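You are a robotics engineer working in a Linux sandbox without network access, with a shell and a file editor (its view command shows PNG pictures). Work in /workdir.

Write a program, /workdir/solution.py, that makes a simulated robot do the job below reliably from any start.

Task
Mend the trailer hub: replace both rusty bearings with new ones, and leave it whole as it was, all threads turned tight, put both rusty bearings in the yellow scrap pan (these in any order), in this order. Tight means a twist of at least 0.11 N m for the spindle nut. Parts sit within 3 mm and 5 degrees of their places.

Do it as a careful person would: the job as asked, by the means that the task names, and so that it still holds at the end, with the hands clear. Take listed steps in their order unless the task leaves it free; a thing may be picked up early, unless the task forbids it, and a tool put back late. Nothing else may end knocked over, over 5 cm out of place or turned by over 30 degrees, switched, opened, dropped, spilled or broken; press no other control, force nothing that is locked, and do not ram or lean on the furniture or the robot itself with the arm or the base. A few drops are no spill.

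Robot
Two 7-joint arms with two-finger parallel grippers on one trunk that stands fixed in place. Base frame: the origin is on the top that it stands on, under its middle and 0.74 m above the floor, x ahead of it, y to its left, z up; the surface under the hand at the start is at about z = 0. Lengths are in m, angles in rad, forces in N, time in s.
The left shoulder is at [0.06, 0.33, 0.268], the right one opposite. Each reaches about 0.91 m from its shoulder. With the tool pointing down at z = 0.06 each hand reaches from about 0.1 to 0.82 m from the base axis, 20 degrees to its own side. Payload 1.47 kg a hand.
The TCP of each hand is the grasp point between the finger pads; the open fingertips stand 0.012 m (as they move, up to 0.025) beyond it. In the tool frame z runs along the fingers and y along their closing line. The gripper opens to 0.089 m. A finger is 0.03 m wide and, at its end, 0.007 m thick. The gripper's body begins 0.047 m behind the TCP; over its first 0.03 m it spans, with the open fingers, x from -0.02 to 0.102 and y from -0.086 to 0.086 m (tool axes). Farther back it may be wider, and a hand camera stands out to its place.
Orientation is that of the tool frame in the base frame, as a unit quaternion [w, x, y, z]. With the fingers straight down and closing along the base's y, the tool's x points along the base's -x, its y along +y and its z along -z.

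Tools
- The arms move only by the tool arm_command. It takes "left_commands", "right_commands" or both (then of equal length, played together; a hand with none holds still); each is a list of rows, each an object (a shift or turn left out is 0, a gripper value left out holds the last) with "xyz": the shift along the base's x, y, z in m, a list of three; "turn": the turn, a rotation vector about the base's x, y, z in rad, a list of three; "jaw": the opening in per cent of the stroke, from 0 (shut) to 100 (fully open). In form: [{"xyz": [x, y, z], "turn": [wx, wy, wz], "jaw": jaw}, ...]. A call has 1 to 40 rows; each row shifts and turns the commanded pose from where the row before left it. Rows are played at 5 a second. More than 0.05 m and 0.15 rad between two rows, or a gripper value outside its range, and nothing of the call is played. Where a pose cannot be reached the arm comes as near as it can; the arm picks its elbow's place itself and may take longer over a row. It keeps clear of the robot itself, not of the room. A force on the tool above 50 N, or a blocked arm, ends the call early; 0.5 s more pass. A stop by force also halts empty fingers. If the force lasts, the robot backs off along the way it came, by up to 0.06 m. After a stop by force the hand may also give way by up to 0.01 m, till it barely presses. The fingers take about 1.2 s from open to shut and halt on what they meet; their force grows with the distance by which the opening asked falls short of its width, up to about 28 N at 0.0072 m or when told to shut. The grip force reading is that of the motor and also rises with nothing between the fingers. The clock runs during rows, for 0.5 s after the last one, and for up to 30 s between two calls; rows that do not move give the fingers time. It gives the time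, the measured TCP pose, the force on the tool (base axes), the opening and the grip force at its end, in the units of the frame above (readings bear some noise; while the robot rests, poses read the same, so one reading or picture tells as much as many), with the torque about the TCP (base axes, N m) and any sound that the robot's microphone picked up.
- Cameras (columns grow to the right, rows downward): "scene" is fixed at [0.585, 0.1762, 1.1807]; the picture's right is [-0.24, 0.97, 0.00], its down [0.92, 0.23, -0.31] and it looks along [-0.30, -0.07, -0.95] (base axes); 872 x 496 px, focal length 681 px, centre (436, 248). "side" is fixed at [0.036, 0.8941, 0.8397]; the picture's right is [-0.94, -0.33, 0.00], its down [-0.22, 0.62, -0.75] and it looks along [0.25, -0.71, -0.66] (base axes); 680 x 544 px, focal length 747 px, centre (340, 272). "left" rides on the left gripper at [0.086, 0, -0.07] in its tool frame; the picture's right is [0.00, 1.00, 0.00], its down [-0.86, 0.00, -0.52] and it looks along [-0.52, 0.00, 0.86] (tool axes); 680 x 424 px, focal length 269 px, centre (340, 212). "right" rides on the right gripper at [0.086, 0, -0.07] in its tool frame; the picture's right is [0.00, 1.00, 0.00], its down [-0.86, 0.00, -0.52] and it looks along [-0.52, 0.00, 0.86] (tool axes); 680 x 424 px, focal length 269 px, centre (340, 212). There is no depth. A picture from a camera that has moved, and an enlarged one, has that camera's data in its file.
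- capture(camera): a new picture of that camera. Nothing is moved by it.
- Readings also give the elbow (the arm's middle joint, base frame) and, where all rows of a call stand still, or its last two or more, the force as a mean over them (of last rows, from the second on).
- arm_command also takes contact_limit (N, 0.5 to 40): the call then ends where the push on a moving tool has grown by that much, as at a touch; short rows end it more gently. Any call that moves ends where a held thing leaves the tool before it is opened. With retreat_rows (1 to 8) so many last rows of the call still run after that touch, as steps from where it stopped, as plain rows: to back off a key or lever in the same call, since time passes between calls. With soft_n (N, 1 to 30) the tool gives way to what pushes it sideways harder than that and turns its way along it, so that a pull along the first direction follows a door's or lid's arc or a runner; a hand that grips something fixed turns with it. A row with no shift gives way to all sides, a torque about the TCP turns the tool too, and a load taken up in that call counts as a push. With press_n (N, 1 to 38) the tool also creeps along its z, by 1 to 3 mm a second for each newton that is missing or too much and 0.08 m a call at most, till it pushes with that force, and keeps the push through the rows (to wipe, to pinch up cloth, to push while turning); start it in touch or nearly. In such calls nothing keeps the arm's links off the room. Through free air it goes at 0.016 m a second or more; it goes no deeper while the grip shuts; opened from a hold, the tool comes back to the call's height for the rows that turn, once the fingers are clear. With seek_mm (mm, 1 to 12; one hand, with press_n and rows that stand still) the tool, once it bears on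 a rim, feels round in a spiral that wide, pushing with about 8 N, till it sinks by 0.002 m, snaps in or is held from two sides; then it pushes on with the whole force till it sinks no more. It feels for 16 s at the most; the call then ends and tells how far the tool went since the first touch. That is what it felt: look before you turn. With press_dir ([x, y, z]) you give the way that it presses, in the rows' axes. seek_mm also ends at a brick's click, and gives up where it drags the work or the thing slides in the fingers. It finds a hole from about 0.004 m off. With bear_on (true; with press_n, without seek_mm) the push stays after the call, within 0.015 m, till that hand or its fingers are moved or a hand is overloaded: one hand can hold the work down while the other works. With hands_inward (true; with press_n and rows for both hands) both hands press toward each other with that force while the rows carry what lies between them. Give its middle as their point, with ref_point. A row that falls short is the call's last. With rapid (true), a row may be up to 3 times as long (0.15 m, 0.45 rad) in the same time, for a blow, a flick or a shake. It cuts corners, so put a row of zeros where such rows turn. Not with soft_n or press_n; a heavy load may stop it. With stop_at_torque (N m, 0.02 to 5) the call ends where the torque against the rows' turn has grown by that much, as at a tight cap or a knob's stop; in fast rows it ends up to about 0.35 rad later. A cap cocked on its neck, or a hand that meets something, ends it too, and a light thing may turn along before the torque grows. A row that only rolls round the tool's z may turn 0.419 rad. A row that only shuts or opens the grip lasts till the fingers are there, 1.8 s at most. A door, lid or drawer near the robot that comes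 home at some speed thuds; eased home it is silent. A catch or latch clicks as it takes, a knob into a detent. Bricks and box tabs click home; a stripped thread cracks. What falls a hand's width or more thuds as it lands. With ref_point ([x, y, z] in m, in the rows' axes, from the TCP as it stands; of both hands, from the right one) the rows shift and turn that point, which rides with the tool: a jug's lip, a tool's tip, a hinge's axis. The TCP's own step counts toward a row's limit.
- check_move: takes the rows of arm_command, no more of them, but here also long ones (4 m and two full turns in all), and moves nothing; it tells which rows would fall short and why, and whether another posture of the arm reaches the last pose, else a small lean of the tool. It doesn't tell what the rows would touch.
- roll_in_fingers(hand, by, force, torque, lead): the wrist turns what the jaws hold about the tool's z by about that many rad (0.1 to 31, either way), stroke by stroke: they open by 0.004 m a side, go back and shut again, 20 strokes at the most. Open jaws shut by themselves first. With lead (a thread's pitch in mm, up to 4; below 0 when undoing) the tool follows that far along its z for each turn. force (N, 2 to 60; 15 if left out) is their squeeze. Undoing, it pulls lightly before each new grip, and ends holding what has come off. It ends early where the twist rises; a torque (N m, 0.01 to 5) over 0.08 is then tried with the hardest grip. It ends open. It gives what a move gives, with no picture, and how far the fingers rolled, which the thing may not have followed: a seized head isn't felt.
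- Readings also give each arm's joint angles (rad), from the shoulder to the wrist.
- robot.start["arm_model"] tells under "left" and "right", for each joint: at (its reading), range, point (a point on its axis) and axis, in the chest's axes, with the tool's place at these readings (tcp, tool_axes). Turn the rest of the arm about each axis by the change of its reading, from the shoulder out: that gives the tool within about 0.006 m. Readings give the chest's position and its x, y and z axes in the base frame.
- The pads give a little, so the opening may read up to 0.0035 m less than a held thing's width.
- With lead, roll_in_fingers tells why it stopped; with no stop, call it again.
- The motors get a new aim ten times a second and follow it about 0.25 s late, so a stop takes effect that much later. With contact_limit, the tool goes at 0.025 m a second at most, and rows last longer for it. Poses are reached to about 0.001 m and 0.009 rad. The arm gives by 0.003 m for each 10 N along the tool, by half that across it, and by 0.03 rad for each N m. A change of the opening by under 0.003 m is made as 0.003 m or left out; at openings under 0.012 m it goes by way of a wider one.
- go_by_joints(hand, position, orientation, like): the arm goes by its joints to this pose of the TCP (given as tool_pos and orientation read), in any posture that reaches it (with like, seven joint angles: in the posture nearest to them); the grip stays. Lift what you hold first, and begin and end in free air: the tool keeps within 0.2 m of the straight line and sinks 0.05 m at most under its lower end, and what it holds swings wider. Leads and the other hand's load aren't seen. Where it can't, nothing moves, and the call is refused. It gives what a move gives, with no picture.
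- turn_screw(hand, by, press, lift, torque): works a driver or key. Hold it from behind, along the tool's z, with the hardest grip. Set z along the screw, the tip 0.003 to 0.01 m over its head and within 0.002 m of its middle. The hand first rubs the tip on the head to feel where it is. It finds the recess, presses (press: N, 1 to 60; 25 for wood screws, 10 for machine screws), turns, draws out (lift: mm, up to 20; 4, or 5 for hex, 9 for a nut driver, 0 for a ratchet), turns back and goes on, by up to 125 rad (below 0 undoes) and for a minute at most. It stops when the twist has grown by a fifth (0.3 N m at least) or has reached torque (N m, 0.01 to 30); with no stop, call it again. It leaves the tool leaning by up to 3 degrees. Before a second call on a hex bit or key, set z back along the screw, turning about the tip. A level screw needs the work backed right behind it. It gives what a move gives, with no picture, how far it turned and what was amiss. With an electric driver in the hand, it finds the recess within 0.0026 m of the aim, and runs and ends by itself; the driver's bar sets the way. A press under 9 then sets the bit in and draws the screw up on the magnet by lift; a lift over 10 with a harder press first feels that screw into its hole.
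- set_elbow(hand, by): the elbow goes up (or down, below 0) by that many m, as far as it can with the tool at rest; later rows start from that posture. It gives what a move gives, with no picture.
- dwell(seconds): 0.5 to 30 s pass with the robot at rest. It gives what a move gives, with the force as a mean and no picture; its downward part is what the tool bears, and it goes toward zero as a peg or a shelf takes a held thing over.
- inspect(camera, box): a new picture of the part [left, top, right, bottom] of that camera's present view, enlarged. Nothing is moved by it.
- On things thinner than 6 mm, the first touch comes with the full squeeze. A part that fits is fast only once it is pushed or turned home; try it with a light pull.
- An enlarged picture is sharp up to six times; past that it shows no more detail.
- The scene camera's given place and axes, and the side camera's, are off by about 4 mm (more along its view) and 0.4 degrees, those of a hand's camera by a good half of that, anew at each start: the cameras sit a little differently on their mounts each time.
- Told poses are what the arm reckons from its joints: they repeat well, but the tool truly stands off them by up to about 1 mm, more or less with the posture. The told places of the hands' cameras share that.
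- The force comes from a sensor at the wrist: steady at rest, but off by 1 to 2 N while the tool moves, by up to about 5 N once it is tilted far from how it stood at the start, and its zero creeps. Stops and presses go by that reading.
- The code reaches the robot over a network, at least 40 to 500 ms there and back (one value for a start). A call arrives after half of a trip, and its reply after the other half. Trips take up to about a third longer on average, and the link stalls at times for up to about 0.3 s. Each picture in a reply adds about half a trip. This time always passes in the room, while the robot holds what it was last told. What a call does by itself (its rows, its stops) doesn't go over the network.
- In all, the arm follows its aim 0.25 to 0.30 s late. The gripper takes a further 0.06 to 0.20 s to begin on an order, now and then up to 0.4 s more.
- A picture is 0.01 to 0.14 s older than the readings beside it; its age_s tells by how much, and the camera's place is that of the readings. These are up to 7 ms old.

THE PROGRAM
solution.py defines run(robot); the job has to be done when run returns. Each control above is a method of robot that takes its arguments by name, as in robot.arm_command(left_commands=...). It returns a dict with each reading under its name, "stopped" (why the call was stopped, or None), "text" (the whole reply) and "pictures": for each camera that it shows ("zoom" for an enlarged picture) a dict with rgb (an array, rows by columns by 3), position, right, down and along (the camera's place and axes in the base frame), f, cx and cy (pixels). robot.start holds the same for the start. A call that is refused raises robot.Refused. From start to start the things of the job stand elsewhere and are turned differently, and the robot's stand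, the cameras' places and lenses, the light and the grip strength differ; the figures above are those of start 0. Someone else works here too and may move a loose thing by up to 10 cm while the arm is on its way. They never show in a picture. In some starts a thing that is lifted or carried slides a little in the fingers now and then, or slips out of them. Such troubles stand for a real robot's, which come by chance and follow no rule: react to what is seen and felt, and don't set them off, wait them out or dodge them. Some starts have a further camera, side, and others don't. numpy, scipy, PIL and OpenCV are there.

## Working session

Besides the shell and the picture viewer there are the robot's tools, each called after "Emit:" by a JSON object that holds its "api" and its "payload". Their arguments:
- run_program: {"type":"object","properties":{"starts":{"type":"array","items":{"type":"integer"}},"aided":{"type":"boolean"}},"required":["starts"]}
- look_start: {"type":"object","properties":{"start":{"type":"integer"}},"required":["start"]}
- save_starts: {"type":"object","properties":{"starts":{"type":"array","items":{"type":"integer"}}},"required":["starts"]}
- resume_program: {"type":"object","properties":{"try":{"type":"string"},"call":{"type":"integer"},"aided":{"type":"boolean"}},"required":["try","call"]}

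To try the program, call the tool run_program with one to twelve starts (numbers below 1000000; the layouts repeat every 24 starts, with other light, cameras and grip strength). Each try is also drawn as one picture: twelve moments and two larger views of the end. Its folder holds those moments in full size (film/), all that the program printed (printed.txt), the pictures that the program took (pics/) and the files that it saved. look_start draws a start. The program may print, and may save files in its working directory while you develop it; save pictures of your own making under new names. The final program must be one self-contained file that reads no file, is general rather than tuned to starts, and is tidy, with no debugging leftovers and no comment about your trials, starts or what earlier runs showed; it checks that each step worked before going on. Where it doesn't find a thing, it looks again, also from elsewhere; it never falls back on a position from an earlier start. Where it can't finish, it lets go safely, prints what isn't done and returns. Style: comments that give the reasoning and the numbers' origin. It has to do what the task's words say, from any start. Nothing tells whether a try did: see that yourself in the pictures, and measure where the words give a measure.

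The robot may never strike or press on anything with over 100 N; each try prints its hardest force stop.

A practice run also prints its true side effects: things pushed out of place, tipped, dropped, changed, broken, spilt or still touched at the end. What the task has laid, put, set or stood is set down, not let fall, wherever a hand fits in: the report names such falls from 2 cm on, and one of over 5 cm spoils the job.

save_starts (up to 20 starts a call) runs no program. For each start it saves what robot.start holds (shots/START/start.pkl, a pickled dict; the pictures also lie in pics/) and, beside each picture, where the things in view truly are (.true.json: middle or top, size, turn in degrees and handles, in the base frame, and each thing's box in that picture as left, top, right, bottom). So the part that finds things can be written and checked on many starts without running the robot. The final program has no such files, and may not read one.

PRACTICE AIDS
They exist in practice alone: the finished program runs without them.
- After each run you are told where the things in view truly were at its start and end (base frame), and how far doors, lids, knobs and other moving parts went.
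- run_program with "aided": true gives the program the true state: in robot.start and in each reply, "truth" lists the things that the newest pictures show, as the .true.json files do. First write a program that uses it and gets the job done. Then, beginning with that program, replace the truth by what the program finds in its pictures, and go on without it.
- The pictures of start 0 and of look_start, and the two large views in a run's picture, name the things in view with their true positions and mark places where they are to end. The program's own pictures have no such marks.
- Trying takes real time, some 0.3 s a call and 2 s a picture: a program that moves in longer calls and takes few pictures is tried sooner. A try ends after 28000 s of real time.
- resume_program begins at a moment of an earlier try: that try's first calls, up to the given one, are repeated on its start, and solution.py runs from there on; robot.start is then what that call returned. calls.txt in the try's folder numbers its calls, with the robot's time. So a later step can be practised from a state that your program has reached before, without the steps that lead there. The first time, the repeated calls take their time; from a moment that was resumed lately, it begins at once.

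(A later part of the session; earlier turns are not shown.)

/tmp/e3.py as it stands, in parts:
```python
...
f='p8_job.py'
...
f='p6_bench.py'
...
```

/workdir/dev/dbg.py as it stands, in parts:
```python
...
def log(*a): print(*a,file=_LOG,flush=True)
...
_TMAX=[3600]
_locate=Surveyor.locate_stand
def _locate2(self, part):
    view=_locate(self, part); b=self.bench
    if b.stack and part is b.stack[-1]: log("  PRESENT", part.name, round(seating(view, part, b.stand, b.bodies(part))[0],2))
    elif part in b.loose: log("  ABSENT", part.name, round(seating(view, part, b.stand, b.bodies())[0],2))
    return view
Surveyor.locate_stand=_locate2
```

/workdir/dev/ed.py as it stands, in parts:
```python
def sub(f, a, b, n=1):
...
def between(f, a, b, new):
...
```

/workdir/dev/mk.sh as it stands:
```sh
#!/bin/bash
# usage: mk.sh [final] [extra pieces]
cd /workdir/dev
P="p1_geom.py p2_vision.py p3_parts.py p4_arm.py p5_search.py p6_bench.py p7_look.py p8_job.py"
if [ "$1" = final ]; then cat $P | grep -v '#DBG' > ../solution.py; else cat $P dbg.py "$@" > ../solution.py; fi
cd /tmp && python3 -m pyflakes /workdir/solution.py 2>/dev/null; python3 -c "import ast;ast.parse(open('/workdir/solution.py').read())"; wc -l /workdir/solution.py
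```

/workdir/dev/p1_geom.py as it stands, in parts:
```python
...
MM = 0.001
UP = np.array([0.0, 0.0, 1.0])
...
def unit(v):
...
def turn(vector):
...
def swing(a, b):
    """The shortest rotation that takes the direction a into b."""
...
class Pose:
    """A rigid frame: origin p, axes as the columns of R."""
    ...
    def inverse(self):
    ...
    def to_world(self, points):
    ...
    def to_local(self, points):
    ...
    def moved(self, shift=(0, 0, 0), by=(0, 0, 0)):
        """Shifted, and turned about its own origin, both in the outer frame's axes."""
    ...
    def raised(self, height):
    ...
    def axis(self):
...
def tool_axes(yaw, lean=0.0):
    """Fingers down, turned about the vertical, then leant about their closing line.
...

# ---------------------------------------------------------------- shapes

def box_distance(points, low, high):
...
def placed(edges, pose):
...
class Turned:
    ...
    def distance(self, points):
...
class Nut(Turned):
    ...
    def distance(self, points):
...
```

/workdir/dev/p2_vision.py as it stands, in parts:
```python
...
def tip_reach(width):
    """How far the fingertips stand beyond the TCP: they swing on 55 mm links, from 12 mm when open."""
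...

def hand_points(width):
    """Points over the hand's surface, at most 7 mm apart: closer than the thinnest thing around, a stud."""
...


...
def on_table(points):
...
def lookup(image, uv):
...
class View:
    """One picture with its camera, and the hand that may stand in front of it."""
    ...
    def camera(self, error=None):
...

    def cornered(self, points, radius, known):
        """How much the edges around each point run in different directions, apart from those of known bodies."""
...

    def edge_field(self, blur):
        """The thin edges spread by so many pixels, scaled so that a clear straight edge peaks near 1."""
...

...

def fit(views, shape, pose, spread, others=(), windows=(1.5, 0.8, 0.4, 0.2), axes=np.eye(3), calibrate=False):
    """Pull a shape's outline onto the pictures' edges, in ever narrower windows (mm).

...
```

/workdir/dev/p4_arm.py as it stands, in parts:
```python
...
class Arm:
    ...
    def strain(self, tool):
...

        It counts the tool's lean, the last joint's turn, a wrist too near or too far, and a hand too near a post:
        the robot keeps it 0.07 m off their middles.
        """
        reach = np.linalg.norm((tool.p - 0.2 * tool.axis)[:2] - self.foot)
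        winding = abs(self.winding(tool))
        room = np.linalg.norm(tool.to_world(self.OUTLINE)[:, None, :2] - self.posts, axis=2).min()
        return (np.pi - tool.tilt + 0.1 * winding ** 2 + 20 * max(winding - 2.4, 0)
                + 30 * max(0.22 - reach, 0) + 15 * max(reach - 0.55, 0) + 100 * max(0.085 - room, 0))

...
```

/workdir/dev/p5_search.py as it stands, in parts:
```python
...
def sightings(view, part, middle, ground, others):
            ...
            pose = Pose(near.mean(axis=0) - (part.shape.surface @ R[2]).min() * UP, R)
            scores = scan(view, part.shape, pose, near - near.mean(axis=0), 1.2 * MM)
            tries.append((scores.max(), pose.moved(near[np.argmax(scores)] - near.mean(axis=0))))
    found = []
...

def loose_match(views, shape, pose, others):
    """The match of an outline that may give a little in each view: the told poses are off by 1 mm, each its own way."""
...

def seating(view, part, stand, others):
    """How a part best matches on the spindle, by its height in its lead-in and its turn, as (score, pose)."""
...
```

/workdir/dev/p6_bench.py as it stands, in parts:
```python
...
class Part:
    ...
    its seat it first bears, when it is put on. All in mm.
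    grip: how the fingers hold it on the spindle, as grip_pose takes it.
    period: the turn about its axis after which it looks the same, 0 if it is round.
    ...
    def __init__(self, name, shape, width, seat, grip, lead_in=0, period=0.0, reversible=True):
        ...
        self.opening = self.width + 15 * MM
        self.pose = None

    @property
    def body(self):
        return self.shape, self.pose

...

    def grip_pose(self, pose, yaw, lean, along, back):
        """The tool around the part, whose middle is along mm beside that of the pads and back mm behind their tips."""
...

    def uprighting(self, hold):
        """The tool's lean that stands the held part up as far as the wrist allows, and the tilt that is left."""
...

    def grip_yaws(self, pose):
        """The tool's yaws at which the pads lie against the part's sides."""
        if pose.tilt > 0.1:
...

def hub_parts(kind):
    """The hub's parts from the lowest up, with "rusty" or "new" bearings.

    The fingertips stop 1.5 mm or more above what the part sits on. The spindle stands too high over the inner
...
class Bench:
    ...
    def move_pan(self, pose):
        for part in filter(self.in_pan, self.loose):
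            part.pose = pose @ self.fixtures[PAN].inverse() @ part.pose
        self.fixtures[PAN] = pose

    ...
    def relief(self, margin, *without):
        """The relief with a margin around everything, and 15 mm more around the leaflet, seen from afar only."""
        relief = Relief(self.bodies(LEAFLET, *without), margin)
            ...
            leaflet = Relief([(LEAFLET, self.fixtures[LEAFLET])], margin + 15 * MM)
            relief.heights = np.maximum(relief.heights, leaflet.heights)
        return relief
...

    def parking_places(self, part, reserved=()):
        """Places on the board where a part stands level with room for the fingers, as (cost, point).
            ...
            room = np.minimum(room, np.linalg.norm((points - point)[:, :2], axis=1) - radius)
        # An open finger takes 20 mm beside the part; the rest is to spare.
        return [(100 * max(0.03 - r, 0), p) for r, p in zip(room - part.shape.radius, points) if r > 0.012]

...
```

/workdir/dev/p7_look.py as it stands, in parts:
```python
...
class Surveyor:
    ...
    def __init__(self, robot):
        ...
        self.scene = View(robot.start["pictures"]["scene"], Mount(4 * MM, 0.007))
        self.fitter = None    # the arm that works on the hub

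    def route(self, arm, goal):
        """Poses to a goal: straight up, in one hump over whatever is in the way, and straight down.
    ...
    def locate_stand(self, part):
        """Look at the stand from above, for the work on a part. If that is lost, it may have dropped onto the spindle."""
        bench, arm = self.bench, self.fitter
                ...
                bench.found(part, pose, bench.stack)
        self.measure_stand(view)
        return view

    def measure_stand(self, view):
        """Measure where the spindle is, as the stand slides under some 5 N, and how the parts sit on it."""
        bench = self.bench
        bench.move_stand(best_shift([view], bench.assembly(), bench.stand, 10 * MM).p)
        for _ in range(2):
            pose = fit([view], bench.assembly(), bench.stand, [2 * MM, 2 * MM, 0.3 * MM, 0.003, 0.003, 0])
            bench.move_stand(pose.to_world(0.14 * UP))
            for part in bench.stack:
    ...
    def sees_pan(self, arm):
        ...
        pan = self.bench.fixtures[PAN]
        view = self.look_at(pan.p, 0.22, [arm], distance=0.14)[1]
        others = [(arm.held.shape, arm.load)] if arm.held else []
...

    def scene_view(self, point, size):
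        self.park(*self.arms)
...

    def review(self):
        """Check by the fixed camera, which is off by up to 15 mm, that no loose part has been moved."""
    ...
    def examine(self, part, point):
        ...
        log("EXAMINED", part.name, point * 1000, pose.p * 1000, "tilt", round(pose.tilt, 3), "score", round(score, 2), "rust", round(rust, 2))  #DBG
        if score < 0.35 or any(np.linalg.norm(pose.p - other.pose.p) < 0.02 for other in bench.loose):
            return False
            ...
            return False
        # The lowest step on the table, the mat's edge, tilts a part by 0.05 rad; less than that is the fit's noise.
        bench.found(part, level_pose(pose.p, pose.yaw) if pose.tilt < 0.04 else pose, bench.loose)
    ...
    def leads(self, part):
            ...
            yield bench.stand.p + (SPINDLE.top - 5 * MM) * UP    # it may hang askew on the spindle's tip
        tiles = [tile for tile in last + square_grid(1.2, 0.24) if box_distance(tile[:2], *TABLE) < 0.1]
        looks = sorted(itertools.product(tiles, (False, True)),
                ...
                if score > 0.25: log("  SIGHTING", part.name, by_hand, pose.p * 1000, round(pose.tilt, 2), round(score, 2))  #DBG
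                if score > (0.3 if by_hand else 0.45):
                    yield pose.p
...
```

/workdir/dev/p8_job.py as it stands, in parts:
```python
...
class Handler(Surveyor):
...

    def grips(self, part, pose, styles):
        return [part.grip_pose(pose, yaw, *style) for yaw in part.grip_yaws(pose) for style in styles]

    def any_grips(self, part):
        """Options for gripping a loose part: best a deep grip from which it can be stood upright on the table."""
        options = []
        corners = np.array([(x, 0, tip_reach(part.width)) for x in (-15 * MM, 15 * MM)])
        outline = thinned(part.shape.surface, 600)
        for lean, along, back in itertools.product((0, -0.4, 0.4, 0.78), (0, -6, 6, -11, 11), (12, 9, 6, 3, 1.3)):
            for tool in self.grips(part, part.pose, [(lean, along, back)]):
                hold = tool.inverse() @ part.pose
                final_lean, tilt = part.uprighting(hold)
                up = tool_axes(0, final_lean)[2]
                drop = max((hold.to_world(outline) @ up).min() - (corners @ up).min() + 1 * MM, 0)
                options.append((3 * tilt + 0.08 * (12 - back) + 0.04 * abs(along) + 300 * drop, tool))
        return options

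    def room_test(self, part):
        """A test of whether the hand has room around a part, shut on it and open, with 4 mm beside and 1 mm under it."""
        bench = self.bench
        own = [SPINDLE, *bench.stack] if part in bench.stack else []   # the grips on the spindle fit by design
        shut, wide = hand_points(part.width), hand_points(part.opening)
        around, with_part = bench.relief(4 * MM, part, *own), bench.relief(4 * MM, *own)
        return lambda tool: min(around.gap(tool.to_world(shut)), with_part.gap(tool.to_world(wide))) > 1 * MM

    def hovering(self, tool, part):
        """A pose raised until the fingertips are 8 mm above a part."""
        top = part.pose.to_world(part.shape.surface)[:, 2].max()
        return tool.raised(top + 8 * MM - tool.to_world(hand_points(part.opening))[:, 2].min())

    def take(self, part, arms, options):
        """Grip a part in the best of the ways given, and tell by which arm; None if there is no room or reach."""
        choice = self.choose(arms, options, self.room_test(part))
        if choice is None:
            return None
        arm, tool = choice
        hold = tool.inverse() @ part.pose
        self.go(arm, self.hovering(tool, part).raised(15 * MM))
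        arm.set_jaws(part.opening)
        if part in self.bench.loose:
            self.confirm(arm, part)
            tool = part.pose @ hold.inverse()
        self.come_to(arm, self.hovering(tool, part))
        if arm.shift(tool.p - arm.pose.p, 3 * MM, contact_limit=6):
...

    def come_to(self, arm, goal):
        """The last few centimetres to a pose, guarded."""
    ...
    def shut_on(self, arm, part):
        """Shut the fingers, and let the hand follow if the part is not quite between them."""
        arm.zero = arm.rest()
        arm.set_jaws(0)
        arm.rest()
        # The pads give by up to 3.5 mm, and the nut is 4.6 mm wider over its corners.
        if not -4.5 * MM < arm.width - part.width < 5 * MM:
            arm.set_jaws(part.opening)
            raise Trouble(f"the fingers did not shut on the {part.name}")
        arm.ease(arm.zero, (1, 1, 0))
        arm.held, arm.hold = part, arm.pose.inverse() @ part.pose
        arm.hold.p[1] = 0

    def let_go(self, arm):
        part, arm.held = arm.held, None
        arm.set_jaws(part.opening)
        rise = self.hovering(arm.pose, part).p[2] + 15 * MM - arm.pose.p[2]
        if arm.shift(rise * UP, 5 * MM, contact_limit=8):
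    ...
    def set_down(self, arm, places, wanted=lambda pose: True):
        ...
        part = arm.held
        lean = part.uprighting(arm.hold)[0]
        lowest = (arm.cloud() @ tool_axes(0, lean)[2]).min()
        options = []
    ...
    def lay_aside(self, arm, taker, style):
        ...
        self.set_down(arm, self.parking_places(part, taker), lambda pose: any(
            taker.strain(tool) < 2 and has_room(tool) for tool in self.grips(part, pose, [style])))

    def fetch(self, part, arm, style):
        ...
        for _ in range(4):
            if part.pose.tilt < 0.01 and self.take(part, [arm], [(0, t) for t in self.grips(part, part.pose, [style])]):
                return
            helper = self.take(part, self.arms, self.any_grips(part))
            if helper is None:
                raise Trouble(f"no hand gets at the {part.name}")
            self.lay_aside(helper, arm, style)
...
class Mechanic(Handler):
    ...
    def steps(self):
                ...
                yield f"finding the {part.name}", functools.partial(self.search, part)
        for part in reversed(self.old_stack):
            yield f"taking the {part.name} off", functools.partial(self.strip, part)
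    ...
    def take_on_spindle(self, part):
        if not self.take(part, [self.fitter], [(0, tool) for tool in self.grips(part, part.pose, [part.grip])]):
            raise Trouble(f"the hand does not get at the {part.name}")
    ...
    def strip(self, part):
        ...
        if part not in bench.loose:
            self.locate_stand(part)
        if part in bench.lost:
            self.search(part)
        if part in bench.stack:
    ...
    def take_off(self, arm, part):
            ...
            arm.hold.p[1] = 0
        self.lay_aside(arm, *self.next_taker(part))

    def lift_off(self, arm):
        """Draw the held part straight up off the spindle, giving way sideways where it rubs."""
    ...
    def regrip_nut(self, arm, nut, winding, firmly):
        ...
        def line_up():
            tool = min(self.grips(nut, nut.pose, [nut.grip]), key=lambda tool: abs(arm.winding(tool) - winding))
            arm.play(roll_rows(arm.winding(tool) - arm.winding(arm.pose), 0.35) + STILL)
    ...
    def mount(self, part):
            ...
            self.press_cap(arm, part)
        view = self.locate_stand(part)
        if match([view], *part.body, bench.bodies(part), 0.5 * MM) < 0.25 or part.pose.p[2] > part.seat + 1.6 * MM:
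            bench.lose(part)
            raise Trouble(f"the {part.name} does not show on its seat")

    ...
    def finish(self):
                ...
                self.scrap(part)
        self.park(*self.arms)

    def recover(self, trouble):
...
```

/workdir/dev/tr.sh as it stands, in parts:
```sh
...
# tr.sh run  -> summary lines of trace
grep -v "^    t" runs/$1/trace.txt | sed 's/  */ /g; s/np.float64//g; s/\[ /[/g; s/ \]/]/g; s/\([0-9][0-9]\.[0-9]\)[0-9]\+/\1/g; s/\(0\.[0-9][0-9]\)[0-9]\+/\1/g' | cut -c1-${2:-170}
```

```bash
cd /workdir/dev && cp -r /workdir/dev /workdir/dev_old_2045 && cat > /tmp/e2.py <<'EOF'
exec(open('/workdir/dev/ed.py').read())

# ---- geometry
sub('p1_geom.py', '''# ---------------------------------------------------------------- shapes
''', '''def approach(line):
    """The steepest way down that lies across a closing line."""
    return unit(line[2] * line - UP)


# ---------------------------------------------------------------- shapes
''')
sub('p1_geom.py', '''def hand_points(width):''', '''@functools.lru_cache(maxsize=32)
def hand_points(width):''')

# ---- pictures
between('p2_vision.py', '''    def cornered(self''', '''    def edge_field''', '''    def covered(self, bodies, margin):
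        """Which pixels show one of the (shape, pose) bodies, or lie within so many pixels of one."""
        mask = np.zeros(self.rgb.shape[:2], np.uint8)
        for shape, pose in bodies:
            surface = pose.to_world(shape.surface)
            u, v = self.project(surface[self.shows(surface)]).round().astype(int).T
            mask[v, u] = 1
        return cv2.dilate(mask, np.ones((2 * int(margin) + 1,) * 2)) > 0

    def cornered(self, points, radius, known):
        """How much the edges around each point run in different directions, apart from those of known bodies."""
        field, scale = self.edge_field(1).copy(), self.pixels_per_metre(points.mean(axis=0))
        field[self.covered(known, 3 * MM * scale)] = 0
        window = (int(2.2 * radius * scale),) * 2
        mixed = cv2.blur(np.linalg.norm(field, axis=2), window) - np.linalg.norm(cv2.blur(field, window), axis=2)
        return lookup(mixed[..., None], self.project(points))[:, 0]

''')
sub('p2_vision.py', '''def fit(views, shape, pose, spread''', '''def shows_through(view, body, shape, pose):
    """The share of the edges of a shape that show although a body should hide them."""
    edges = placed(seen_edges(view, shape, pose), pose)
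    edges = edges[~unhidden(edges[:, :3], view.camera().p, [body])]
    blur = max(0.3 * MM * view.pixels_per_metre(pose.p), 1.0)
    return np.clip(view.response(view.project(edges[:, :3]), view.normals(edges), blur), -0.3, 1).mean()


def fit(views, shape, pose, spread''')

# ---- arm
sub('p4_arm.py', '''        It counts the tool's lean, the last joint's turn, a wrist too near or too far, and a hand too near a post:
        the robot keeps it 0.07 m off their middles.
        """
        reach = np.linalg.norm((tool.p - 0.2 * tool.axis)[:2] - self.foot)
''', '''        It counts the tool's lean, the last joint's turn, a wrist too near, too far or up against the other arm,
        and a hand too near a post: the robot keeps it 0.07 m off their middles.
        """
        reach, apart, _ = np.linalg.norm((tool.p - 0.2 * tool.axis)[:2] - self.posts, axis=1)
''')
sub('p4_arm.py', '''        return (np.pi - tool.tilt + 0.1 * winding ** 2 + 20 * max(winding - 2.4, 0)
                + 30 * max(0.22 - reach, 0) + 15 * max(reach - 0.55, 0) + 100 * max(0.085 - room, 0))''',
'''        return (np.pi - tool.tilt + 0.1 * winding ** 2 + 20 * max(winding - 2.4, 0) + 100 * max(0.085 - room, 0)
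                + 30 * max(0.22 - reach, 0) + 15 * max(reach - 0.55, 0) + 30 * max(0.25 - apart, 0))''')

# ---- search
sub('p5_search.py', '''def loose_match(views''', '''def newcomers(before, after, known, radius):
    """Points where a thing of about a radius has appeared between two pictures of the fixed camera.

    Shadows come and go with the parts, so only a change of hue or a brightening counts.
    """
    change = np.subtract(*[np.log(cv2.blur(view.rgb, (3, 3)).astype(np.float32) + 20) for view in (after, before)])
    change -= np.median(change, axis=(0, 1))
    brighter = change.mean(axis=2)
    changed = (np.linalg.norm(change - brighter[..., None], axis=2) > 0.12) | (brighter > 0.3)
    changed = cv2.morphologyEx(np.uint8(changed & ~after.covered(known, 5)), cv2.MORPH_CLOSE, np.ones((5, 5)))
    _, _, stats, middles = cv2.connectedComponentsWithStats(changed)
    return [p for area, p in zip(stats[1:, 4], after.on_plane(middles[1:], 0.025))
            if on_table(p) and 0.1 < area / (np.pi * (radius * after.pixels_per_metre(p)) ** 2) < 4]


def loose_match(views''')
sub('p5_search.py', '''            scores = scan(view, part.shape, pose, near - near.mean(axis=0), 1.2 * MM)
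''', '''            scores = scan(view, part.shape, pose, near - near.mean(axis=0), max(1.2 * MM, part.shape.radius / 20))
''')
sub('p5_search.py', '''def seating(view''', '''def levelled(part, pose, ground):
    """A pose that is about flat on level ground, set exactly so; any other stays as it is."""
    end = np.sign(pose.axis[2])
    flat = Pose(pose.p, swing(pose.axis, end * UP) @ pose.R)
    outline = flat.to_world(part.shape.surface)
    under = ground.under(outline[outline[:, 2] < outline[:, 2].min() + 2.5 * MM])
    if abs(pose.axis[2]) < np.cos(0.15) or np.ptp(under) > 0.5 * MM:
        return pose
    return flat.raised(under.mean() - outline[:, 2].min())


def seating(view''')

# ---- parts and bench
between('p6_bench.py', '''    def grip_pose(self''', '''    def uprighting''', '''    def closing_lines(self, pose):
        """The lines, up to 32 degrees off the level, along which the pads meet the part's sides."""
        angles = np.arange(0, 2 * np.pi - 0.01, self.period or np.pi / 12)
        lines = [pose.R @ [-np.sin(angle), np.cos(angle), 0] for angle in angles]
        if abs(pose.axis[2]) < 0.995:
            lines += [unit(np.cross(side * UP, pose.axis)) for side in (-1, 1)]
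        return [line for line in lines if abs(line[2]) < 0.53]

    def grips(self, pose, lean, along, back):
        """Tools around the part, whose middle is along mm beside that of the pads and back mm behind their tips."""
        axes = [np.column_stack([np.cross(line, approach(line)), line, approach(line)]) @ turn([0, lean, 0])
                for line in self.closing_lines(pose)]
        return [Pose(pose.p - R @ [along * MM, 0, tip_reach(self.width) - back * MM], R) for R in axes]

    def bite(self, hold):
        """How far the part's wall reaches in between the pads."""
        _, low, high = max(self.shape.walls, key=lambda wall: wall[2] - wall[1])
        x, _, z = hold.to_world(np.linspace(low, high, 9)[:, None] * UP).T
        return np.minimum(15 * MM - np.abs(x), tip_reach(self.width) - z).max()

''')
between('p6_bench.py', '''
    def grip_yaws''', '''

def hub_parts''', '')
sub('p6_bench.py', '''as grip_pose takes it.''', '''as grips takes it.''')
sub('p6_bench.py', '''        self.pose = None

    @property
    def body''', '''        self.pose = None
        self.misses = []    # the tool poses in which a hand has failed to get it since it was last found

    @property
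    def body''')
between('p6_bench.py', '''        """The relief with a margin around''', '''            relief.heights = np.maximum(relief''', '''        """The relief with a margin around everything, and up to 15 mm more around the leaflet, seen from afar only."""
        relief = Relief(self.bodies(LEAFLET, *without), margin)
        if LEAFLET in self.fixtures:
            leaflet = Relief([(LEAFLET, self.fixtures[LEAFLET])], margin + min(4 * margin, 15 * MM))
''')
sub('p6_bench.py', '''        part.pose = pose
        among.append(part)''', '''        part.pose, part.misses = pose, []
        among.append(part)''')
sub('p6_bench.py', '''        # An open finger takes 20 mm beside the part; the rest is to spare.
        return [(100 * max(0.03 - r, 0), p) for r, p in zip(room - part.shape.radius, points) if r > 0.012]''',
'''        # An open finger takes 20 mm beside the part; the rest is to spare. The mat is farthest from the board's edges.
        costs = 100 * np.maximum(0.03 + part.shape.radius - room, 0) + 0.5 * ~on_mat[level]
        return [(cost, p) for cost, p, r in zip(costs, points, room) if r > part.shape.radius + 0.012]''')

# ---- looking
sub('p7_look.py', '''        self.fitter = None    # the arm that works on the hub
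''', '''        self.fitter = None    # the arm that works on the hub
        self.before = None    # a picture from before the work, and the parts' bodies in it
''')
between('p7_look.py', '''        if part in bench.lost:
            score, pose = seating''', '''    def measure_stand''', '''        self.measure_stand(view)
        if part in bench.lost or part in bench.stack[-1:]:
            # A ring's outline is much like that of what lies under it, so it also has to hide that.
            bench.lose(part)
            score, pose = seating(view, part, bench.stand, bench.bodies())
            log("ON SPINDLE?", part.name, round(score, 2), round(shows_through(view, (part.shape, pose), bench.assembly(), bench.stand), 2), round(pose.p[2] * 1000, 1))  #DBG
            if score > max(0.3, shows_through(view, (part.shape, pose), bench.assembly(), bench.stand)):
                bench.found(part, pose, bench.stack)

''')
sub('p7_look.py', '''        """Look at the stand from above, for the work on a part. If that is lost, it may have dropped onto the spindle."""''',
 '''        """Look at the stand from above, and whether a part is on the spindle: a lost one may have dropped there."""''')
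sub('p7_look.py', '''        view = self.look_at(pan.p, 0.22, [arm], distance=0.14)[1]''', '''        view = self.look_at(pan.p, 0.22, [arm], 0.07 if arm.held else 0.14)[1]''')
between('p7_look.py', '''    def scene_view''', '''    def review''', '''    def scene_view(self, point=None, size=np.inf):
        """A picture from the fixed camera with the arms out of the way, enlarged as a hand's is."""
        self.park(*self.arms)
        if point is None:
            return View(self.robot.capture(camera="scene")["pictures"]["scene"], self.scene.mount)
        reply = self.robot.inspect(camera="scene", box=self.scene.box_around(point, size))
        return View(reply["pictures"]["zoom"], self.scene.mount)

    def remember(self):
        bench = self.bench
        self.before = self.scene_view(), [(part.shape, part.pose.moved()) for part in bench.stack + bench.loose]

''')
sub('p7_look.py', '''            self.park(*self.arms)
            yield [View(self.robot.capture(camera="scene")["pictures"]["scene"], self.scene.mount)]''', '''            yield [self.scene_view()]''')
sub('p7_look.py', '''        if score < 0.35 or any(''', '''        if score < 0.3 or any(''')
between('p7_look.py', '''        # The lowest step on the table''', '''        tiles = [tile''', '''        bench.found(part, levelled(part, pose, bench.ground()), bench.loose)
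        return True

    def leads(self, part):
        """Points where a part may lie: under its last place, where the table has changed, and where it seems to show.

        For the last, ever farther tiles of the table are searched. The fixed camera is quick, so the hands' cameras,
        which also see what is hidden from it, lag by one tile.
        """
        bench = self.bench
        last = (part.pose or bench.fixtures[BOARD]).p * [1, 1, 0]
        if self.before:
            under = bench.ground().under(last + square_grid(part.shape.radius / 2, 2 * MM)).max()
            yield last + (under + (0 if under > 0.1 else part.shape.top)) * UP    # on the spindle it hangs askew
            known = self.before[1] + bench.bodies(*bench.fixtures)
            points = newcomers(self.before[0], self.scene_view(), known, part.shape.radius)
            log("  NEWCOMERS", np.array(points) * 1000)  #DBG
            yield from sorted(points, key=lambda point: np.linalg.norm(point - last))[:4]
''')
sub('p7_look.py', '''(0.3 if by_hand else 0.45)''', '''(0.3 if by_hand else 0.38)''')

# ---- handling
between('p8_job.py', '''    def grips(self, part, pose, styles)''', '''    def come_to''', '''    def any_grips(self, part):
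        """Options for gripping a loose part: best a deep grip from which it can be stood upright on the table."""
        options = []
        corners = np.array([(x, 0, tip_reach(part.width)) for x in (-15 * MM, 15 * MM)])
        outline = thinned(part.shape.surface, 600)
        for lean, along, back in itertools.product((0, -0.6, -0.4, 0.4, 0.78), (0, -6, 6, -11, 11, -20, 20),
                                                   (12, 9, 6, 3, 1.3, -3, -8)):
            for tool in part.grips(part.pose, lean, along, back):
                hold = tool.inverse() @ part.pose
                if part.bite(hold) > 3.5 * MM:
                    final_lean, tilt = part.uprighting(hold)
                    up = tool_axes(0, final_lean)[2]
                    drop = max((hold.to_world(outline) @ up).min() - (corners @ up).min() + 1 * MM, 0)
                    options.append((3 * tilt + 0.08 * (12 - back) + 0.04 * abs(along) + 300 * drop, tool))
        return options

    def room_test(self, part, margin=4 * MM):
        """A test of whether the hand has room to come in around a part, with a margin beside and 1 mm under it."""
        bench = self.bench
        own = [SPINDLE, *bench.stack] if part in bench.stack else []   # the grips on the spindle fit by design
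        around, shut, wide = bench.relief(margin, part, *own), hand_points(part.width), hand_points(part.opening)
        return lambda tool: around.gap(tool.to_world(shut)) > 1 * MM and all(
            around.gap(tool.to_world(wide) - back * approach(tool.R[:, 1])) > 1 * MM for back in (0, 0.012, 0.03))

    def hovering(self, tool, part):
        """A pose drawn back until the fingertips are 8 mm above a part."""
        top, way = part.pose.to_world(part.shape.surface)[:, 2].max(), approach(tool.R[:, 1])
        return tool.moved(way / way[2] * (top + 8 * MM - tool.to_world(hand_points(part.opening))[:, 2].min()))

    def slides_over(self, tool, part):
        """Whether the hand comes in around a part and shuts with nothing but its pads touching it."""
        def gap(width, places):
            return part.shape.distance(part.pose.to_local(hand_points(width) @ tool.R.T + places[:, None])).min()

        way = np.linspace(tool.p, self.hovering(tool, part).p, 8)
        return gap(part.width + 5 * MM, way[:1]) > 0 and gap(part.opening, way) > 1 * MM

    def take(self, part, arms, options, margin=4 * MM):
        """Grip a part in the best of the ways given, and tell by which arm; None if there is no room or reach."""
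        def failed(tool):
            return sum(np.linalg.norm(tool.p - miss.p) / 0.02 + np.linalg.norm(tool.R[:, 1] - miss.R[:, 1]) < 0.6
                       for miss in part.misses)

        has_room = self.room_test(part, margin)
        choice = self.choose(arms, [(cost + 2 * failed(tool), tool) for cost, tool in options],
                             lambda tool: has_room(tool) and self.slides_over(tool, part))
        if choice is None:
            return None
        arm, tool = choice
        hold = tool.inverse() @ part.pose
        part.misses.append(tool)
        self.go(arm, self.hovering(tool, part).raised(15 * MM))
        arm.set_jaws(part.opening)
        if part in self.bench.loose:
            self.confirm(arm, part)
            tool = part.pose @ hold.inverse()
        self.come_to(arm, self.hovering(tool, part))
        if arm.shift(tool.p - arm.pose.p, 3 * MM, contact_limit=6):
            arm.shift(self.hovering(tool, part).p - arm.pose.p, 5 * MM)
            raise Trouble(f"the fingers met something beside the {part.name}")
        self.shut_on(arm, part)
        if part in self.bench.loose:
            self.bench.forget(part)
        return arm

    def pick_up(self, part, margins):
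        """Grip a loose part as it lies, with either hand, and with the widest of some margins (mm) that allows it."""
        options = self.any_grips(part)
        return next(filter(None, (self.take(part, self.arms, options, margin * MM) for margin in margins)), None)

''')
sub('p8_job.py', '''        lean = part.uprighting(arm.hold)[0]
        lowest''', '''        lean, tilt = part.uprighting(arm.hold)
        lowest''')
between('p8_job.py', '''        zero = arm.rest()
        if not arm.sink(tool.p[2] - 10''', '''    def parking_places''', '''        zero = arm.rest()
        # A part that comes down on its edge turns in the fingers, and so lets them sink farther.
        if not arm.sink(tool.p[2] - 10 * MM - tilt * part.shape.radius, zero) or arm.pose.p[2] > tool.p[2] + 12 * MM:
            self.bench.blocked.append(arm.pose.p)
            raise Trouble(f"the {part.name} does not come to stand where it should")
        arm.ease(zero + 1.5 * UP)
        standing_pose = standing(Pose(np.r_[arm.pose.p[:2], tool.p[2]], arm.pose.R))
        self.bench.found(part, standing_pose if tilt < 0.1 else arm.load, self.bench.loose)
        self.let_go(arm)
        if tilt < 0.1:
            self.confirm(arm, part)
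        else:
            self.search(part)

''')
sub('p8_job.py', '''for tool in self.grips(part, pose, [style])))''', '''for tool in part.grips(pose, *style)))''')
between('p8_job.py', '''            if part.pose.tilt < 0.01 and''', '''            if helper is None:
                raise''', '''            easy = [(0, tool) for tool in part.grips(part.pose, *style) if arm.strain(tool) < 2.5]
            if part.pose.tilt < 0.01 and self.take(part, [arm], easy):
                return
            helper = self.pick_up(part, (4, 2, 0))
''')
sub('p8_job.py', '''for tool in self.grips(part, part.pose, [part.grip])]):''', '''for tool in part.grips(part.pose, *part.grip)]):''')
sub('p8_job.py', '''            helper = self.take(part, self.arms, self.any_grips(part))
            if helper:''', '''            helper = self.pick_up(part, (4, 2))
            if helper:''')
sub('p8_job.py', '''min(self.grips(nut, nut.pose, [nut.grip]), key''', '''min(nut.grips(nut.pose, *nut.grip), key''')
sub('p8_job.py', '''        view = self.locate_stand(part)
        if match([view], *part.body, bench.bodies(part), 0.5 * MM) < 0.25 or part.pose.p[2] > part.seat + 1.6 * MM:
            bench.lose(part)
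            raise''', '''        self.locate_stand(part)
        if part not in bench.stack or part.pose.p[2] > part.seat + 1.6 * MM:
            raise''')
sub('p8_job.py', '''        for part in reversed(self.old_stack):''', '''        yield "noting how the table looks", self.remember
        for part in reversed(self.old_stack):''')
sub('p8_job.py', '''                self.lay_aside(arm, *self.next_taker(part))
        self.review()''', '''                self.lay_aside(arm, *self.next_taker(part))
                self.search(part)
        self.review()''')
between('dbg.py', '''_locate=Surveyor''', None, '''_locate=Surveyor.locate_stand
def _locate2(self, part):
    _m=Surveyor.measure_stand; box=[]
    self.measure_stand=lambda v:(box.append(v),_m(self,v))
    try: _locate(self, part)
    finally: del self.measure_stand
    b=self.bench; view=box[0]
    if part in b.loose:
        s,pose=seating(view, part, b.stand, b.bodies())
        log("  ABSENT", part.name, round(s,2), round(shows_through(view,(part.shape,pose),b.assembly(),b.stand),2))
Surveyor.locate_stand=_locate2
''')
EOF
python3 /tmp/e2.py && ./mk.sh drop.py
```

```text
Traceback (most recent call last):
  File "/tmp/e2.py", line 12, in <module>
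    sub('p1_geom.py', '''def hand_points(width):''', '''@functools.lru_cache(maxsize=32)
    ~~~^^^^^^^^^^^^^^^^^^^^^^^^^^^^^^^^^^^^^^^^^^^^^^^^^^^^^^^^^^^^^^^^^^^^^^^^^^^^^^^^^
  File "<string>", line 3, in sub
AssertionError: ('missing', '/workdir/dev/p1_geom.py', 'def hand_points(width):')
```

```bash
cd /workdir/dev && cp ../dev_old_2045/p*.py . && python3 - <<'EOF'
s=open('/tmp/e2.py').read()
s=s.replace("sub('p1_geom.py', '''def hand_points","sub('p2_vision.py', '''def hand_points")
s=s.replace("after.covered(known, 5)","after.covered(known, 8)")
a=s.index("'''        self.measure_stand(view)\n        if part in bench.lost or")
b=s.index("''')",a)
s=s[:a]+"""'''        if part in bench.lost:
            self.check_seat(view, part)
        try:
            self.measure_stand(view)
        finally:
            if part in bench.stack[-1:]:
                self.check_seat(view, part)

    def check_seat(self, view, part):
        \"\"\"Count a part as on the spindle or as lost. Its outline is much like that of the next, so it must hide that.\"\"\"
        bench = self.bench
        bench.lose(part)
        score, pose = seating(view, part, bench.stand, bench.bodies())
        log("ON SPINDLE?", part.name, round(score, 2), round(shows_through(view, (part.shape, pose), bench.assembly(), bench.stand), 2), round(pose.p[2] * 1000, 1))  #DBG
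        if score > max(0.3, shows_through(view, (part.shape, pose), bench.assembly(), bench.stand)):
            bench.found(part, pose, bench.stack)

"""+s[b:]
open('/tmp/e2.py','w').write(s)
EOF
python3 /tmp/e2.py && ./mk.sh drop.py; grep -n "grip_pose\|grip_yaws\|self.grips" p*.py
```

```text
2039 /workdir/solution.py
```

```bash
cd /tmp && cat > /tmp/t23.py <<'EOF'
import os,time,pickle; os.chdir('/tmp')
exec(open('/workdir/solution.py').read()); exec(open('/workdir/dev/tools.py').read()); exec(open('/workdir/dev/replay.py').read())
class A(Arm):
    def __init__(s,side):
        s.name='left' if side>0 else 'right'; s.side=side; s.foot=np.array([0.06,0.33*side]); s.posts=np.array([s.foot,s.foot*[1,-1],(0,0)])
for run,name in (('032_start52','spacer'),('032_start59','spacer'),('032_start53','hub body'),('032_start51','hub body'),('032_start71','spacer'),('032_start68','spacer'),('032_start66','dust cap')):
    E=[e for e in examines(run) if e['name']==name and np.linalg.norm(e['truth'][0]-e['point'])<0.03]
    if not E: print(run,'none'); continue
    e=E[-1]; part=PARTS[name]
    H=Handler.__new__(Handler); H.bench=Bench()
    for l in open(f'/workdir/runs/{run}/trace.txt'):
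        m=re.match(r'FIXTURE (\w+) \[(.*?)\] (\S+)',l)
        if m: H.bench.fixtures[globals()[m[1]]]=level_pose(nums(m[2]),float(m[3]))
    for k,v in e['others']:
        if k is BOARD: H.bench.fixtures[BOARD]=v
    t=time.time(); s,pose=closest_match(e['views'],part,e['point'],H.bench.bodies()); pose=levelled(part,part.right_way_up(pose),H.bench.ground())
    print(run,name,'score %.2f'%s,pose.p*1000,'tilt %.2f'%pose.tilt,pose.axis,'truth',e['truth'],'t %.1f'%(time.time()-t))
    H.bench.found(part,pose,H.bench.loose)
    t=time.time(); opts=H.any_grips(part); print('  options',len(opts),'t %.1f'%(time.time()-t))
    for margin in (4,2,0):
        t=time.time(); f=H.room_test(part,margin*MM); arm=A(1)
        ok=[(c+arm.strain(T),T) for c,T in opts if f(T)]; n=len(ok)
        ok=list(itertools.islice((o for o in sorted(ok,key=lambda o:o[0]) if H.slides_over(o[1],part)),3))
        print('  margin',margin,n,'t %.1f'%(time.time()-t),[(round(c,2),'tilt %.2f side %.2f'%(np.pi-T.tilt,T.R[2,1]),'res %.2f'%part.uprighting(T.inverse()@pose)[1],'bite %.1f'%(1000*part.bite(T.inverse()@pose))) for c,T in ok])
EOF
python3 /tmp/t23.py 2>&1 | sed 's/np.float64//g'
```

```text
032_start52 spacer score 0.74 [398.8153 278.3716  26.9038] tilt 1.13 [-0.4993 -0.7521  0.4301] truth (array([0.399, 0.278, 0.028]), 65.0) t 8.5
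  options 1826 t 0.4
  margin 4 0 t 0.4 []
  margin 2 2 t 0.4 [((3.58), 'tilt 0.48 side -0.46', 'res 0.26', 'bite 5.2'), ((4.67), 'tilt 0.48 side 0.46', 'res 0.66', 'bite 5.2')]
  margin 0 84 t 0.6 [((1.92), 'tilt 0.47 side -0.25', 'res 0.00', 'bite 6.7'), ((2.06), 'tilt 0.60 side -0.01', 'res 0.00', 'bite 8.0'), ((2.24), 'tilt 0.78 side 0.00', 'res 0.00', 'bite 9.2')]
032_start59 spacer score 0.84 [449.0587 242.0613  22.7713] tilt 0.68 [-0.5982  0.1848  0.7798] truth (array([0.45 , 0.242, 0.023]), 39.0) t 9.2
  options 2887 t 0.6
  margin 4 62 t 0.8 [((2.12), 'tilt 0.47 side 0.25', 'res 0.00', 'bite 7.9'), ((2.32), 'tilt 0.47 side 0.25', 'res 0.00', 'bite 8.5'), ((2.38), 'tilt 0.78 side 0.00', 'res 0.00', 'bite 8.9')]
  margin 2 399 t 1.1 [((1.33), 'tilt 0.41 side 0.10', 'res 0.00', 'bite 8.5'), ((1.4), 'tilt 0.47 side 0.25', 'res 0.00', 'bite 7.9'), ((1.44), 'tilt 0.47 side 0.25', 'res 0.00', 'bite 12.9')]
  margin 0 892 t 1.5 [((0.65), 'tilt 0.41 side 0.10', 'res 0.00', 'bite 13.5'), ((0.72), 'tilt 0.47 side 0.25', 'res 0.00', 'bite 13.1'), ((0.78), 'tilt 0.78 side 0.10', 'res 0.00', 'bite 14.5')]
032_start53 hub body score 0.47 [282.309   26.136   53.3347] tilt 2.20 [ 0.3643  0.7217 -0.5886] truth (array([0.281, 0.027, 0.053]), 126.0) t 34.1
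  options 590 t 0.2
  margin 4 588 t 1.7 []
  margin 2 588 t 1.7 []
  margin 0 588 t 1.7 []
032_start51 hub body score 0.42 [291.0764 174.6644  52.556 ] tilt 2.20 [ 0.0809  0.8024 -0.5913] truth (array([0.291, 0.173, 0.053]), 126.0) t 34.8
  options 589 t 0.2
  margin 4 582 t 1.6 []
  margin 2 587 t 1.7 []
  margin 0 587 t 1.6 []
032_start71 spacer score 0.68 [341.4907 252.845   31.3936] tilt 1.56 [-0.9992 -0.0385  0.0118] truth (array([0.34 , 0.254, 0.031]), 90.0) t 8.5
  options 1800 t 0.5
  margin 4 131 t 0.6 [((2.36), 'tilt 0.00 side 0.00', 'res 0.78', 'bite 12.0'), ((2.36), 'tilt 0.00 side -0.00', 'res 0.78', 'bite 12.0'), ((2.6), 'tilt 0.00 side 0.00', 'res 0.78', 'bite 12.0')]
  margin 2 163 t 0.6 [((2.21), 'tilt 0.40 side 0.00', 'res 0.38', 'bite 9.0'), ((2.21), 'tilt 0.40 side -0.00', 'res 0.38', 'bite 9.0'), ((2.27), 'tilt 0.40 side 0.00', 'res 0.38', 'bite 6.2')]
  margin 0 183 t 0.7 [((1.79), 'tilt 0.40 side 0.00', 'res 0.38', 'bite 10.6'), ((1.79), 'tilt 0.40 side -0.00', 'res 0.38', 'bite 10.6'), ((2.03), 'tilt 0.40 side 0.00', 'res 0.38', 'bite 7.6')]
032_start68 spacer score 0.78 [359.1618 239.3467  32.    ] tilt 0.00 [-0. -0.  1.] truth (array([0.36 , 0.24 , 0.032]), 0.0) t 8.9
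  options 4056 t 0.9
  margin 4 2311 t 3.5 [((0.0), 'tilt 0.00 side -0.00', 'res 0.00', 'bite 15.0'), ((0.01), 'tilt 0.00 side -0.00', 'res 0.00', 'bite 15.0'), ((0.02), 'tilt 0.00 side -0.00', 'res 0.00', 'bite 15.0')]
  margin 2 2494 t 3.3 [((0.0), 'tilt 0.00 side -0.00', 'res 0.00', 'bite 15.0'), ((0.01), 'tilt 0.00 side -0.00', 'res 0.00', 'bite 15.0'), ((0.01), 'tilt 0.00 side -0.00', 'res 0.00', 'bite 15.0')]
  margin 0 2593 t 3.2 [((0.0), 'tilt 0.00 side -0.00', 'res 0.00', 'bite 15.0'), ((0.01), 'tilt 0.00 side -0.00', 'res 0.00', 'bite 15.0'), ((0.01), 'tilt 0.00 side -0.00', 'res 0.00', 'bite 15.0')]
032_start66 dust cap score 0.60 [309.4952 176.6912  42.    ] tilt 3.14 [ 0.  0. -1.] truth (array([0.308, 0.177, 0.042]), 180.0) t 13.1
  options 4320 t 0.9
  margin 4 3920 t 4.4 [((5.83), 'tilt 0.60 side 0.00', 'res 1.74', 'bite 13.4'), ((5.84), 'tilt 0.60 side 0.00', 'res 1.74', 'bite 13.4'), ((5.85), 'tilt 0.60 side 0.00', 'res 1.74', 'bite 13.4')]
  margin 2 4043 t 5.3 [((5.82), 'tilt 0.60 side 0.00', 'res 1.74', 'bite 13.4'), ((5.83), 'tilt 0.60 side 0.00', 'res 1.74', 'bite 13.4'), ((5.84), 'tilt 0.60 side 0.00', 'res 1.74', 'bite 13.4')]
  margin 0 4158 t 5.5 [((5.82), 'tilt 0.60 side 0.00', 'res 1.74', 'bite 13.4'), ((5.83), 'tilt 0.60 side 0.00', 'res 1.74', 'bite 13.4'), ((5.83), 'tilt 0.60 side 0.00', 'res 1.74', 'bite 13.4')]
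```

```bash
cd /workdir/runs; grep -h "left the fingers" */printed.txt | sort | uniq -c | sort -rn; ls | wc -l; grep -l "left the" */trace.txt | wc -l; for f in $(grep -l "left the tool" */trace.txt); do grep -H "left the tool" $f | cut -c1-150 | sed 's/  */ /g'; done | head -50
```

```text
      3 Trouble: the spacer left the fingers.
      2 Trouble: the rusty inner bearing left the fingers.
      2 Trouble: the new outer bearing left the fingers.
      1 Trouble: the washer left the fingers.
      1 Trouble: the spindle nut left the fingers.
      1 Trouble: the rusty outer bearing left the fingers.
      1 Trouble: the new inner bearing left the fingers.
76
14
026_start27/trace.txt: t277/344 l n16 d[0. 0. 1.] w3.14 [0.3] -> [241.5 349. 174.7] hd-1.02 F[-0.4 0.2 0.1] T-0.01 w34.8 j7 1.50 el0.39 ['stopp
026_start27/trace.txt: t1175/1607 l n24 d[ 0. 0. -1.] w-3.14 [0.08] -> [240.9 349.6 172.2] hd-2.19 F[0. 1. 0.3] T0.0 w33.7 j7 1.47 el0.37 ['sto
026_start28/trace.txt: t378/481 l n16 d[0. 0. 1.] w3.14 [0.3] -> [239.6 248.7 175.8] hd-2.11 F[-0.5 0.3 0.5] T0.02 w29.9 j7 1.25 el0.45 ['stoppe
027_start1/trace.txt: t309/410 l n1 d[0 0 0] w0.00 31.5 -> [240.4 250.7 173. ] hd0.67 F[ 0.8 -0.7 -0.1] T0.0 w31.2 j[ 0.4 -1.1 0. 3. 0. 1.2
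027_start1/trace.txt: t492/672 l n6 d[ 1.2 0.9 -55.7] w0.00 [8] -> [319.7 -62.9 58. ] hd2.09 F[ 0.2 -0.1 0.3] T-0.01 w2.5 j[-0.9 -1.1 1.7 2
027_start1/trace.txt: t990/1196 l n31 d[-12.5 425. 160. ] w1.05 -> [ 252.5 -174.2 118.1] hd1.84 F[-0.5 0.2 0.6] T-0.01 w16.7 j[-1.1 -0.6 2.2
027_start26/trace.txt: t1075/1462 l n24 d[ 0. 0. -1.] w-3.14 [0.08] -> [240.5 251.2 176.1] hd-2.42 F[ 0.4 -0.8 -0.3] T-0.01 w30.1 j[ 0.8 -1.1 -0.
027_start27/trace.txt: t1284/1650 l n1 d[0 0 0] w0.00 31.5 -> [242.3 348.8 172.7] hd-1.00 F[0. 0.5 0.2] T-0.01 w32.0 j[-0.8 -1.4 0.6 2.9 0.6 
027_start29/trace.txt: t660/892 l n14 d[118.7 -10.5 -72.4] w-0.00 -> [306.6 243.6 149.3] hd2.62 F[ 0.3 -0.2 0.3] T-0.03 w0.0 j[ 0.3 -0.7 0. 2
027_start29/trace.txt: t952/1167 l n21 d[-109.9 90.9 160.2] w-0.00 -> [284.1 213.8 192.8] hd2.61 F[0.2 0.4 0. ] T-0.04 w0.0 j[ 0. -0.8 0.4 
027_start30/trace.txt: t1056/1213 l n16 d[0. 0. 1.] w3.14 [0.3] -> [239.6 250.5 173.9] hd1.78 F[ 0.6 -0.3 -0.3] T0.04 w33.7 j[ 0.1 -1.1 0.3 2.9 
027_start30/trace.txt: t1139/1326 l n14 d[103.6 -94.1 -76.3] w-0.00 -> [258.2 232.1 202.1] hd2.83 F[-0.6 -0.2 -0.3] T0.03 w0.0 j[-0.2 -1.1 0.5 
027_start34/trace.txt: t811/1001 l n32 d[-16.6 432. 160.6] w-0.52 -> [ 255.9 -153.7 120.9] hd1.82 F[-2. -1.3 0.5] T0.24 w0.0 j[-0.6 -0.5 1.9
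027_start34/trace.txt: t1602/2209 r n25 d[ 318.2 -187. 95.4] w-1.04 -> [227.2 -84.8 87.8] hd-2.12 F[0.1 0.7 0.6] T0.01 w17.2 j[ 0.8 -0.3 0.2
032_start52/trace.txt: t1386/2036 l n16 d[0. 0. 1.] w3.14 [0.3] -> [240.2 250.6 178.7] hd-2.08 F[ 0.5 -0.3 -0.8] T0.01 w33.9 j[ 0.9 -1.1 -0.4 2.9
032_start52/trace.txt: t1395/2046 l n16 d[0. 0. 1.] w3.14 [0.3] -> [239.7 250.9 178.4] hd1.08 F[ 0.5 -0.7 -0.6] T0.0 w31.6 j[ 1.6 -1.7 -0.8 2.8 -
032_start52/trace.txt: t1738/2564 l n33 d[ 51. -556.4 -71.4] w1.05 -> [ 294.4 -296.6 120.6] hd2.35 F[ 0.5 -0.2 0.1] T-0.01 w6.7 j[ 1.9 0.7 
032_start54/trace.txt: t1011/1766 l n8 d[ 3.5 38.2 72.3] w0.02 -> [ 190.9 -286.2 122. ] hd2.63 F[0.1 0.3 0. ] T-0.01 w27.2 j[ 1.1 0.7 0.4 1.4
032_start61/trace.txt: t361/773 l n16 d[0. 0. 1.] w3.14 [0.3] -> [239.1 249.4 177.8] hd1.14 F[ 0.6 -0.6 0. ] T0.0 w32.8 j[ 0.6 -1.1 -0.1 2.9 -0.
032_start61/trace.txt: t2686/3987 r n21 d[ 217.6 -206.4 94.4] w-0.78 -> [336.8 -75.5 87.3] hd-2.41 F[ 0.8 0.1 -0.9] T0.04 w0.0 j[ 0.5 -0.1 0
032_start65/trace.txt: t640/1210 l n15 d[121.6 -13.4 -71.9] w-0.00 -> [306.2 244.3 142.2] hd2.62 F[0.4 0.2 0. ] T0.0 w0.0 j[ 0. -0.7 0.3 2.9 
032_start66/trace.txt: t462/888 l n1 d[0 0 0] w0.00 31.5 -> [241.2 350.1 176.5] hd1.42 F[ 0.1 -0.1 -0.6] T0.0 w31.6 j[ 0.4 -1.2 -0.4 3. -0.4 1.
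032_start66/trace.txt: t485/937 l n16 d[0. 0. 1.] w3.14 [0.3] -> [241.2 350.7 179.4] hd-2.71 F[ 0. -0.1 -0.7] T-0.01 w38.7 j[-0.2 -1.1 0.1 3. 
032_start66/trace.txt: t1400/2487 l n24 d[ 0. 0. -1.] w-3.14 [0.08] -> [242. 350.8 175.5] hd-2.32 F[ 1. 0.4 -0.6] T0.01 w34.1 j[ 0.4 -1.2 -0.5
032_start68/trace.txt: t281/641 l n1 d[0 0 0] w0.00 31.5 -> [240. 250.2 173.3] hd0.74 F[-0.1 1.3 0.3] T-0.01 w30.0 j[ 0.7 -1.1 -0.3 2.9 -0.3 
032_start68/trace.txt: t282/645 l n16 d[0. 0. 1.] w3.14 [0.3] -> [239.9 250.2 173.4] hd0.93 F[ 0.1 0.5 -0.4] T-0.01 w30.0 j[ 0.7 -1.1 -0.3 2.9 -
032_start68/trace.txt: t346/784 l n16 d[0. 0. 1.] w3.14 [0.3] -> [239.5 249.1 177.4] hd1.15 F[-0.3 0.6 0.1] T0.03 w30.0 j[ 0.7 -1.1 -0.2 2.9 -0
```

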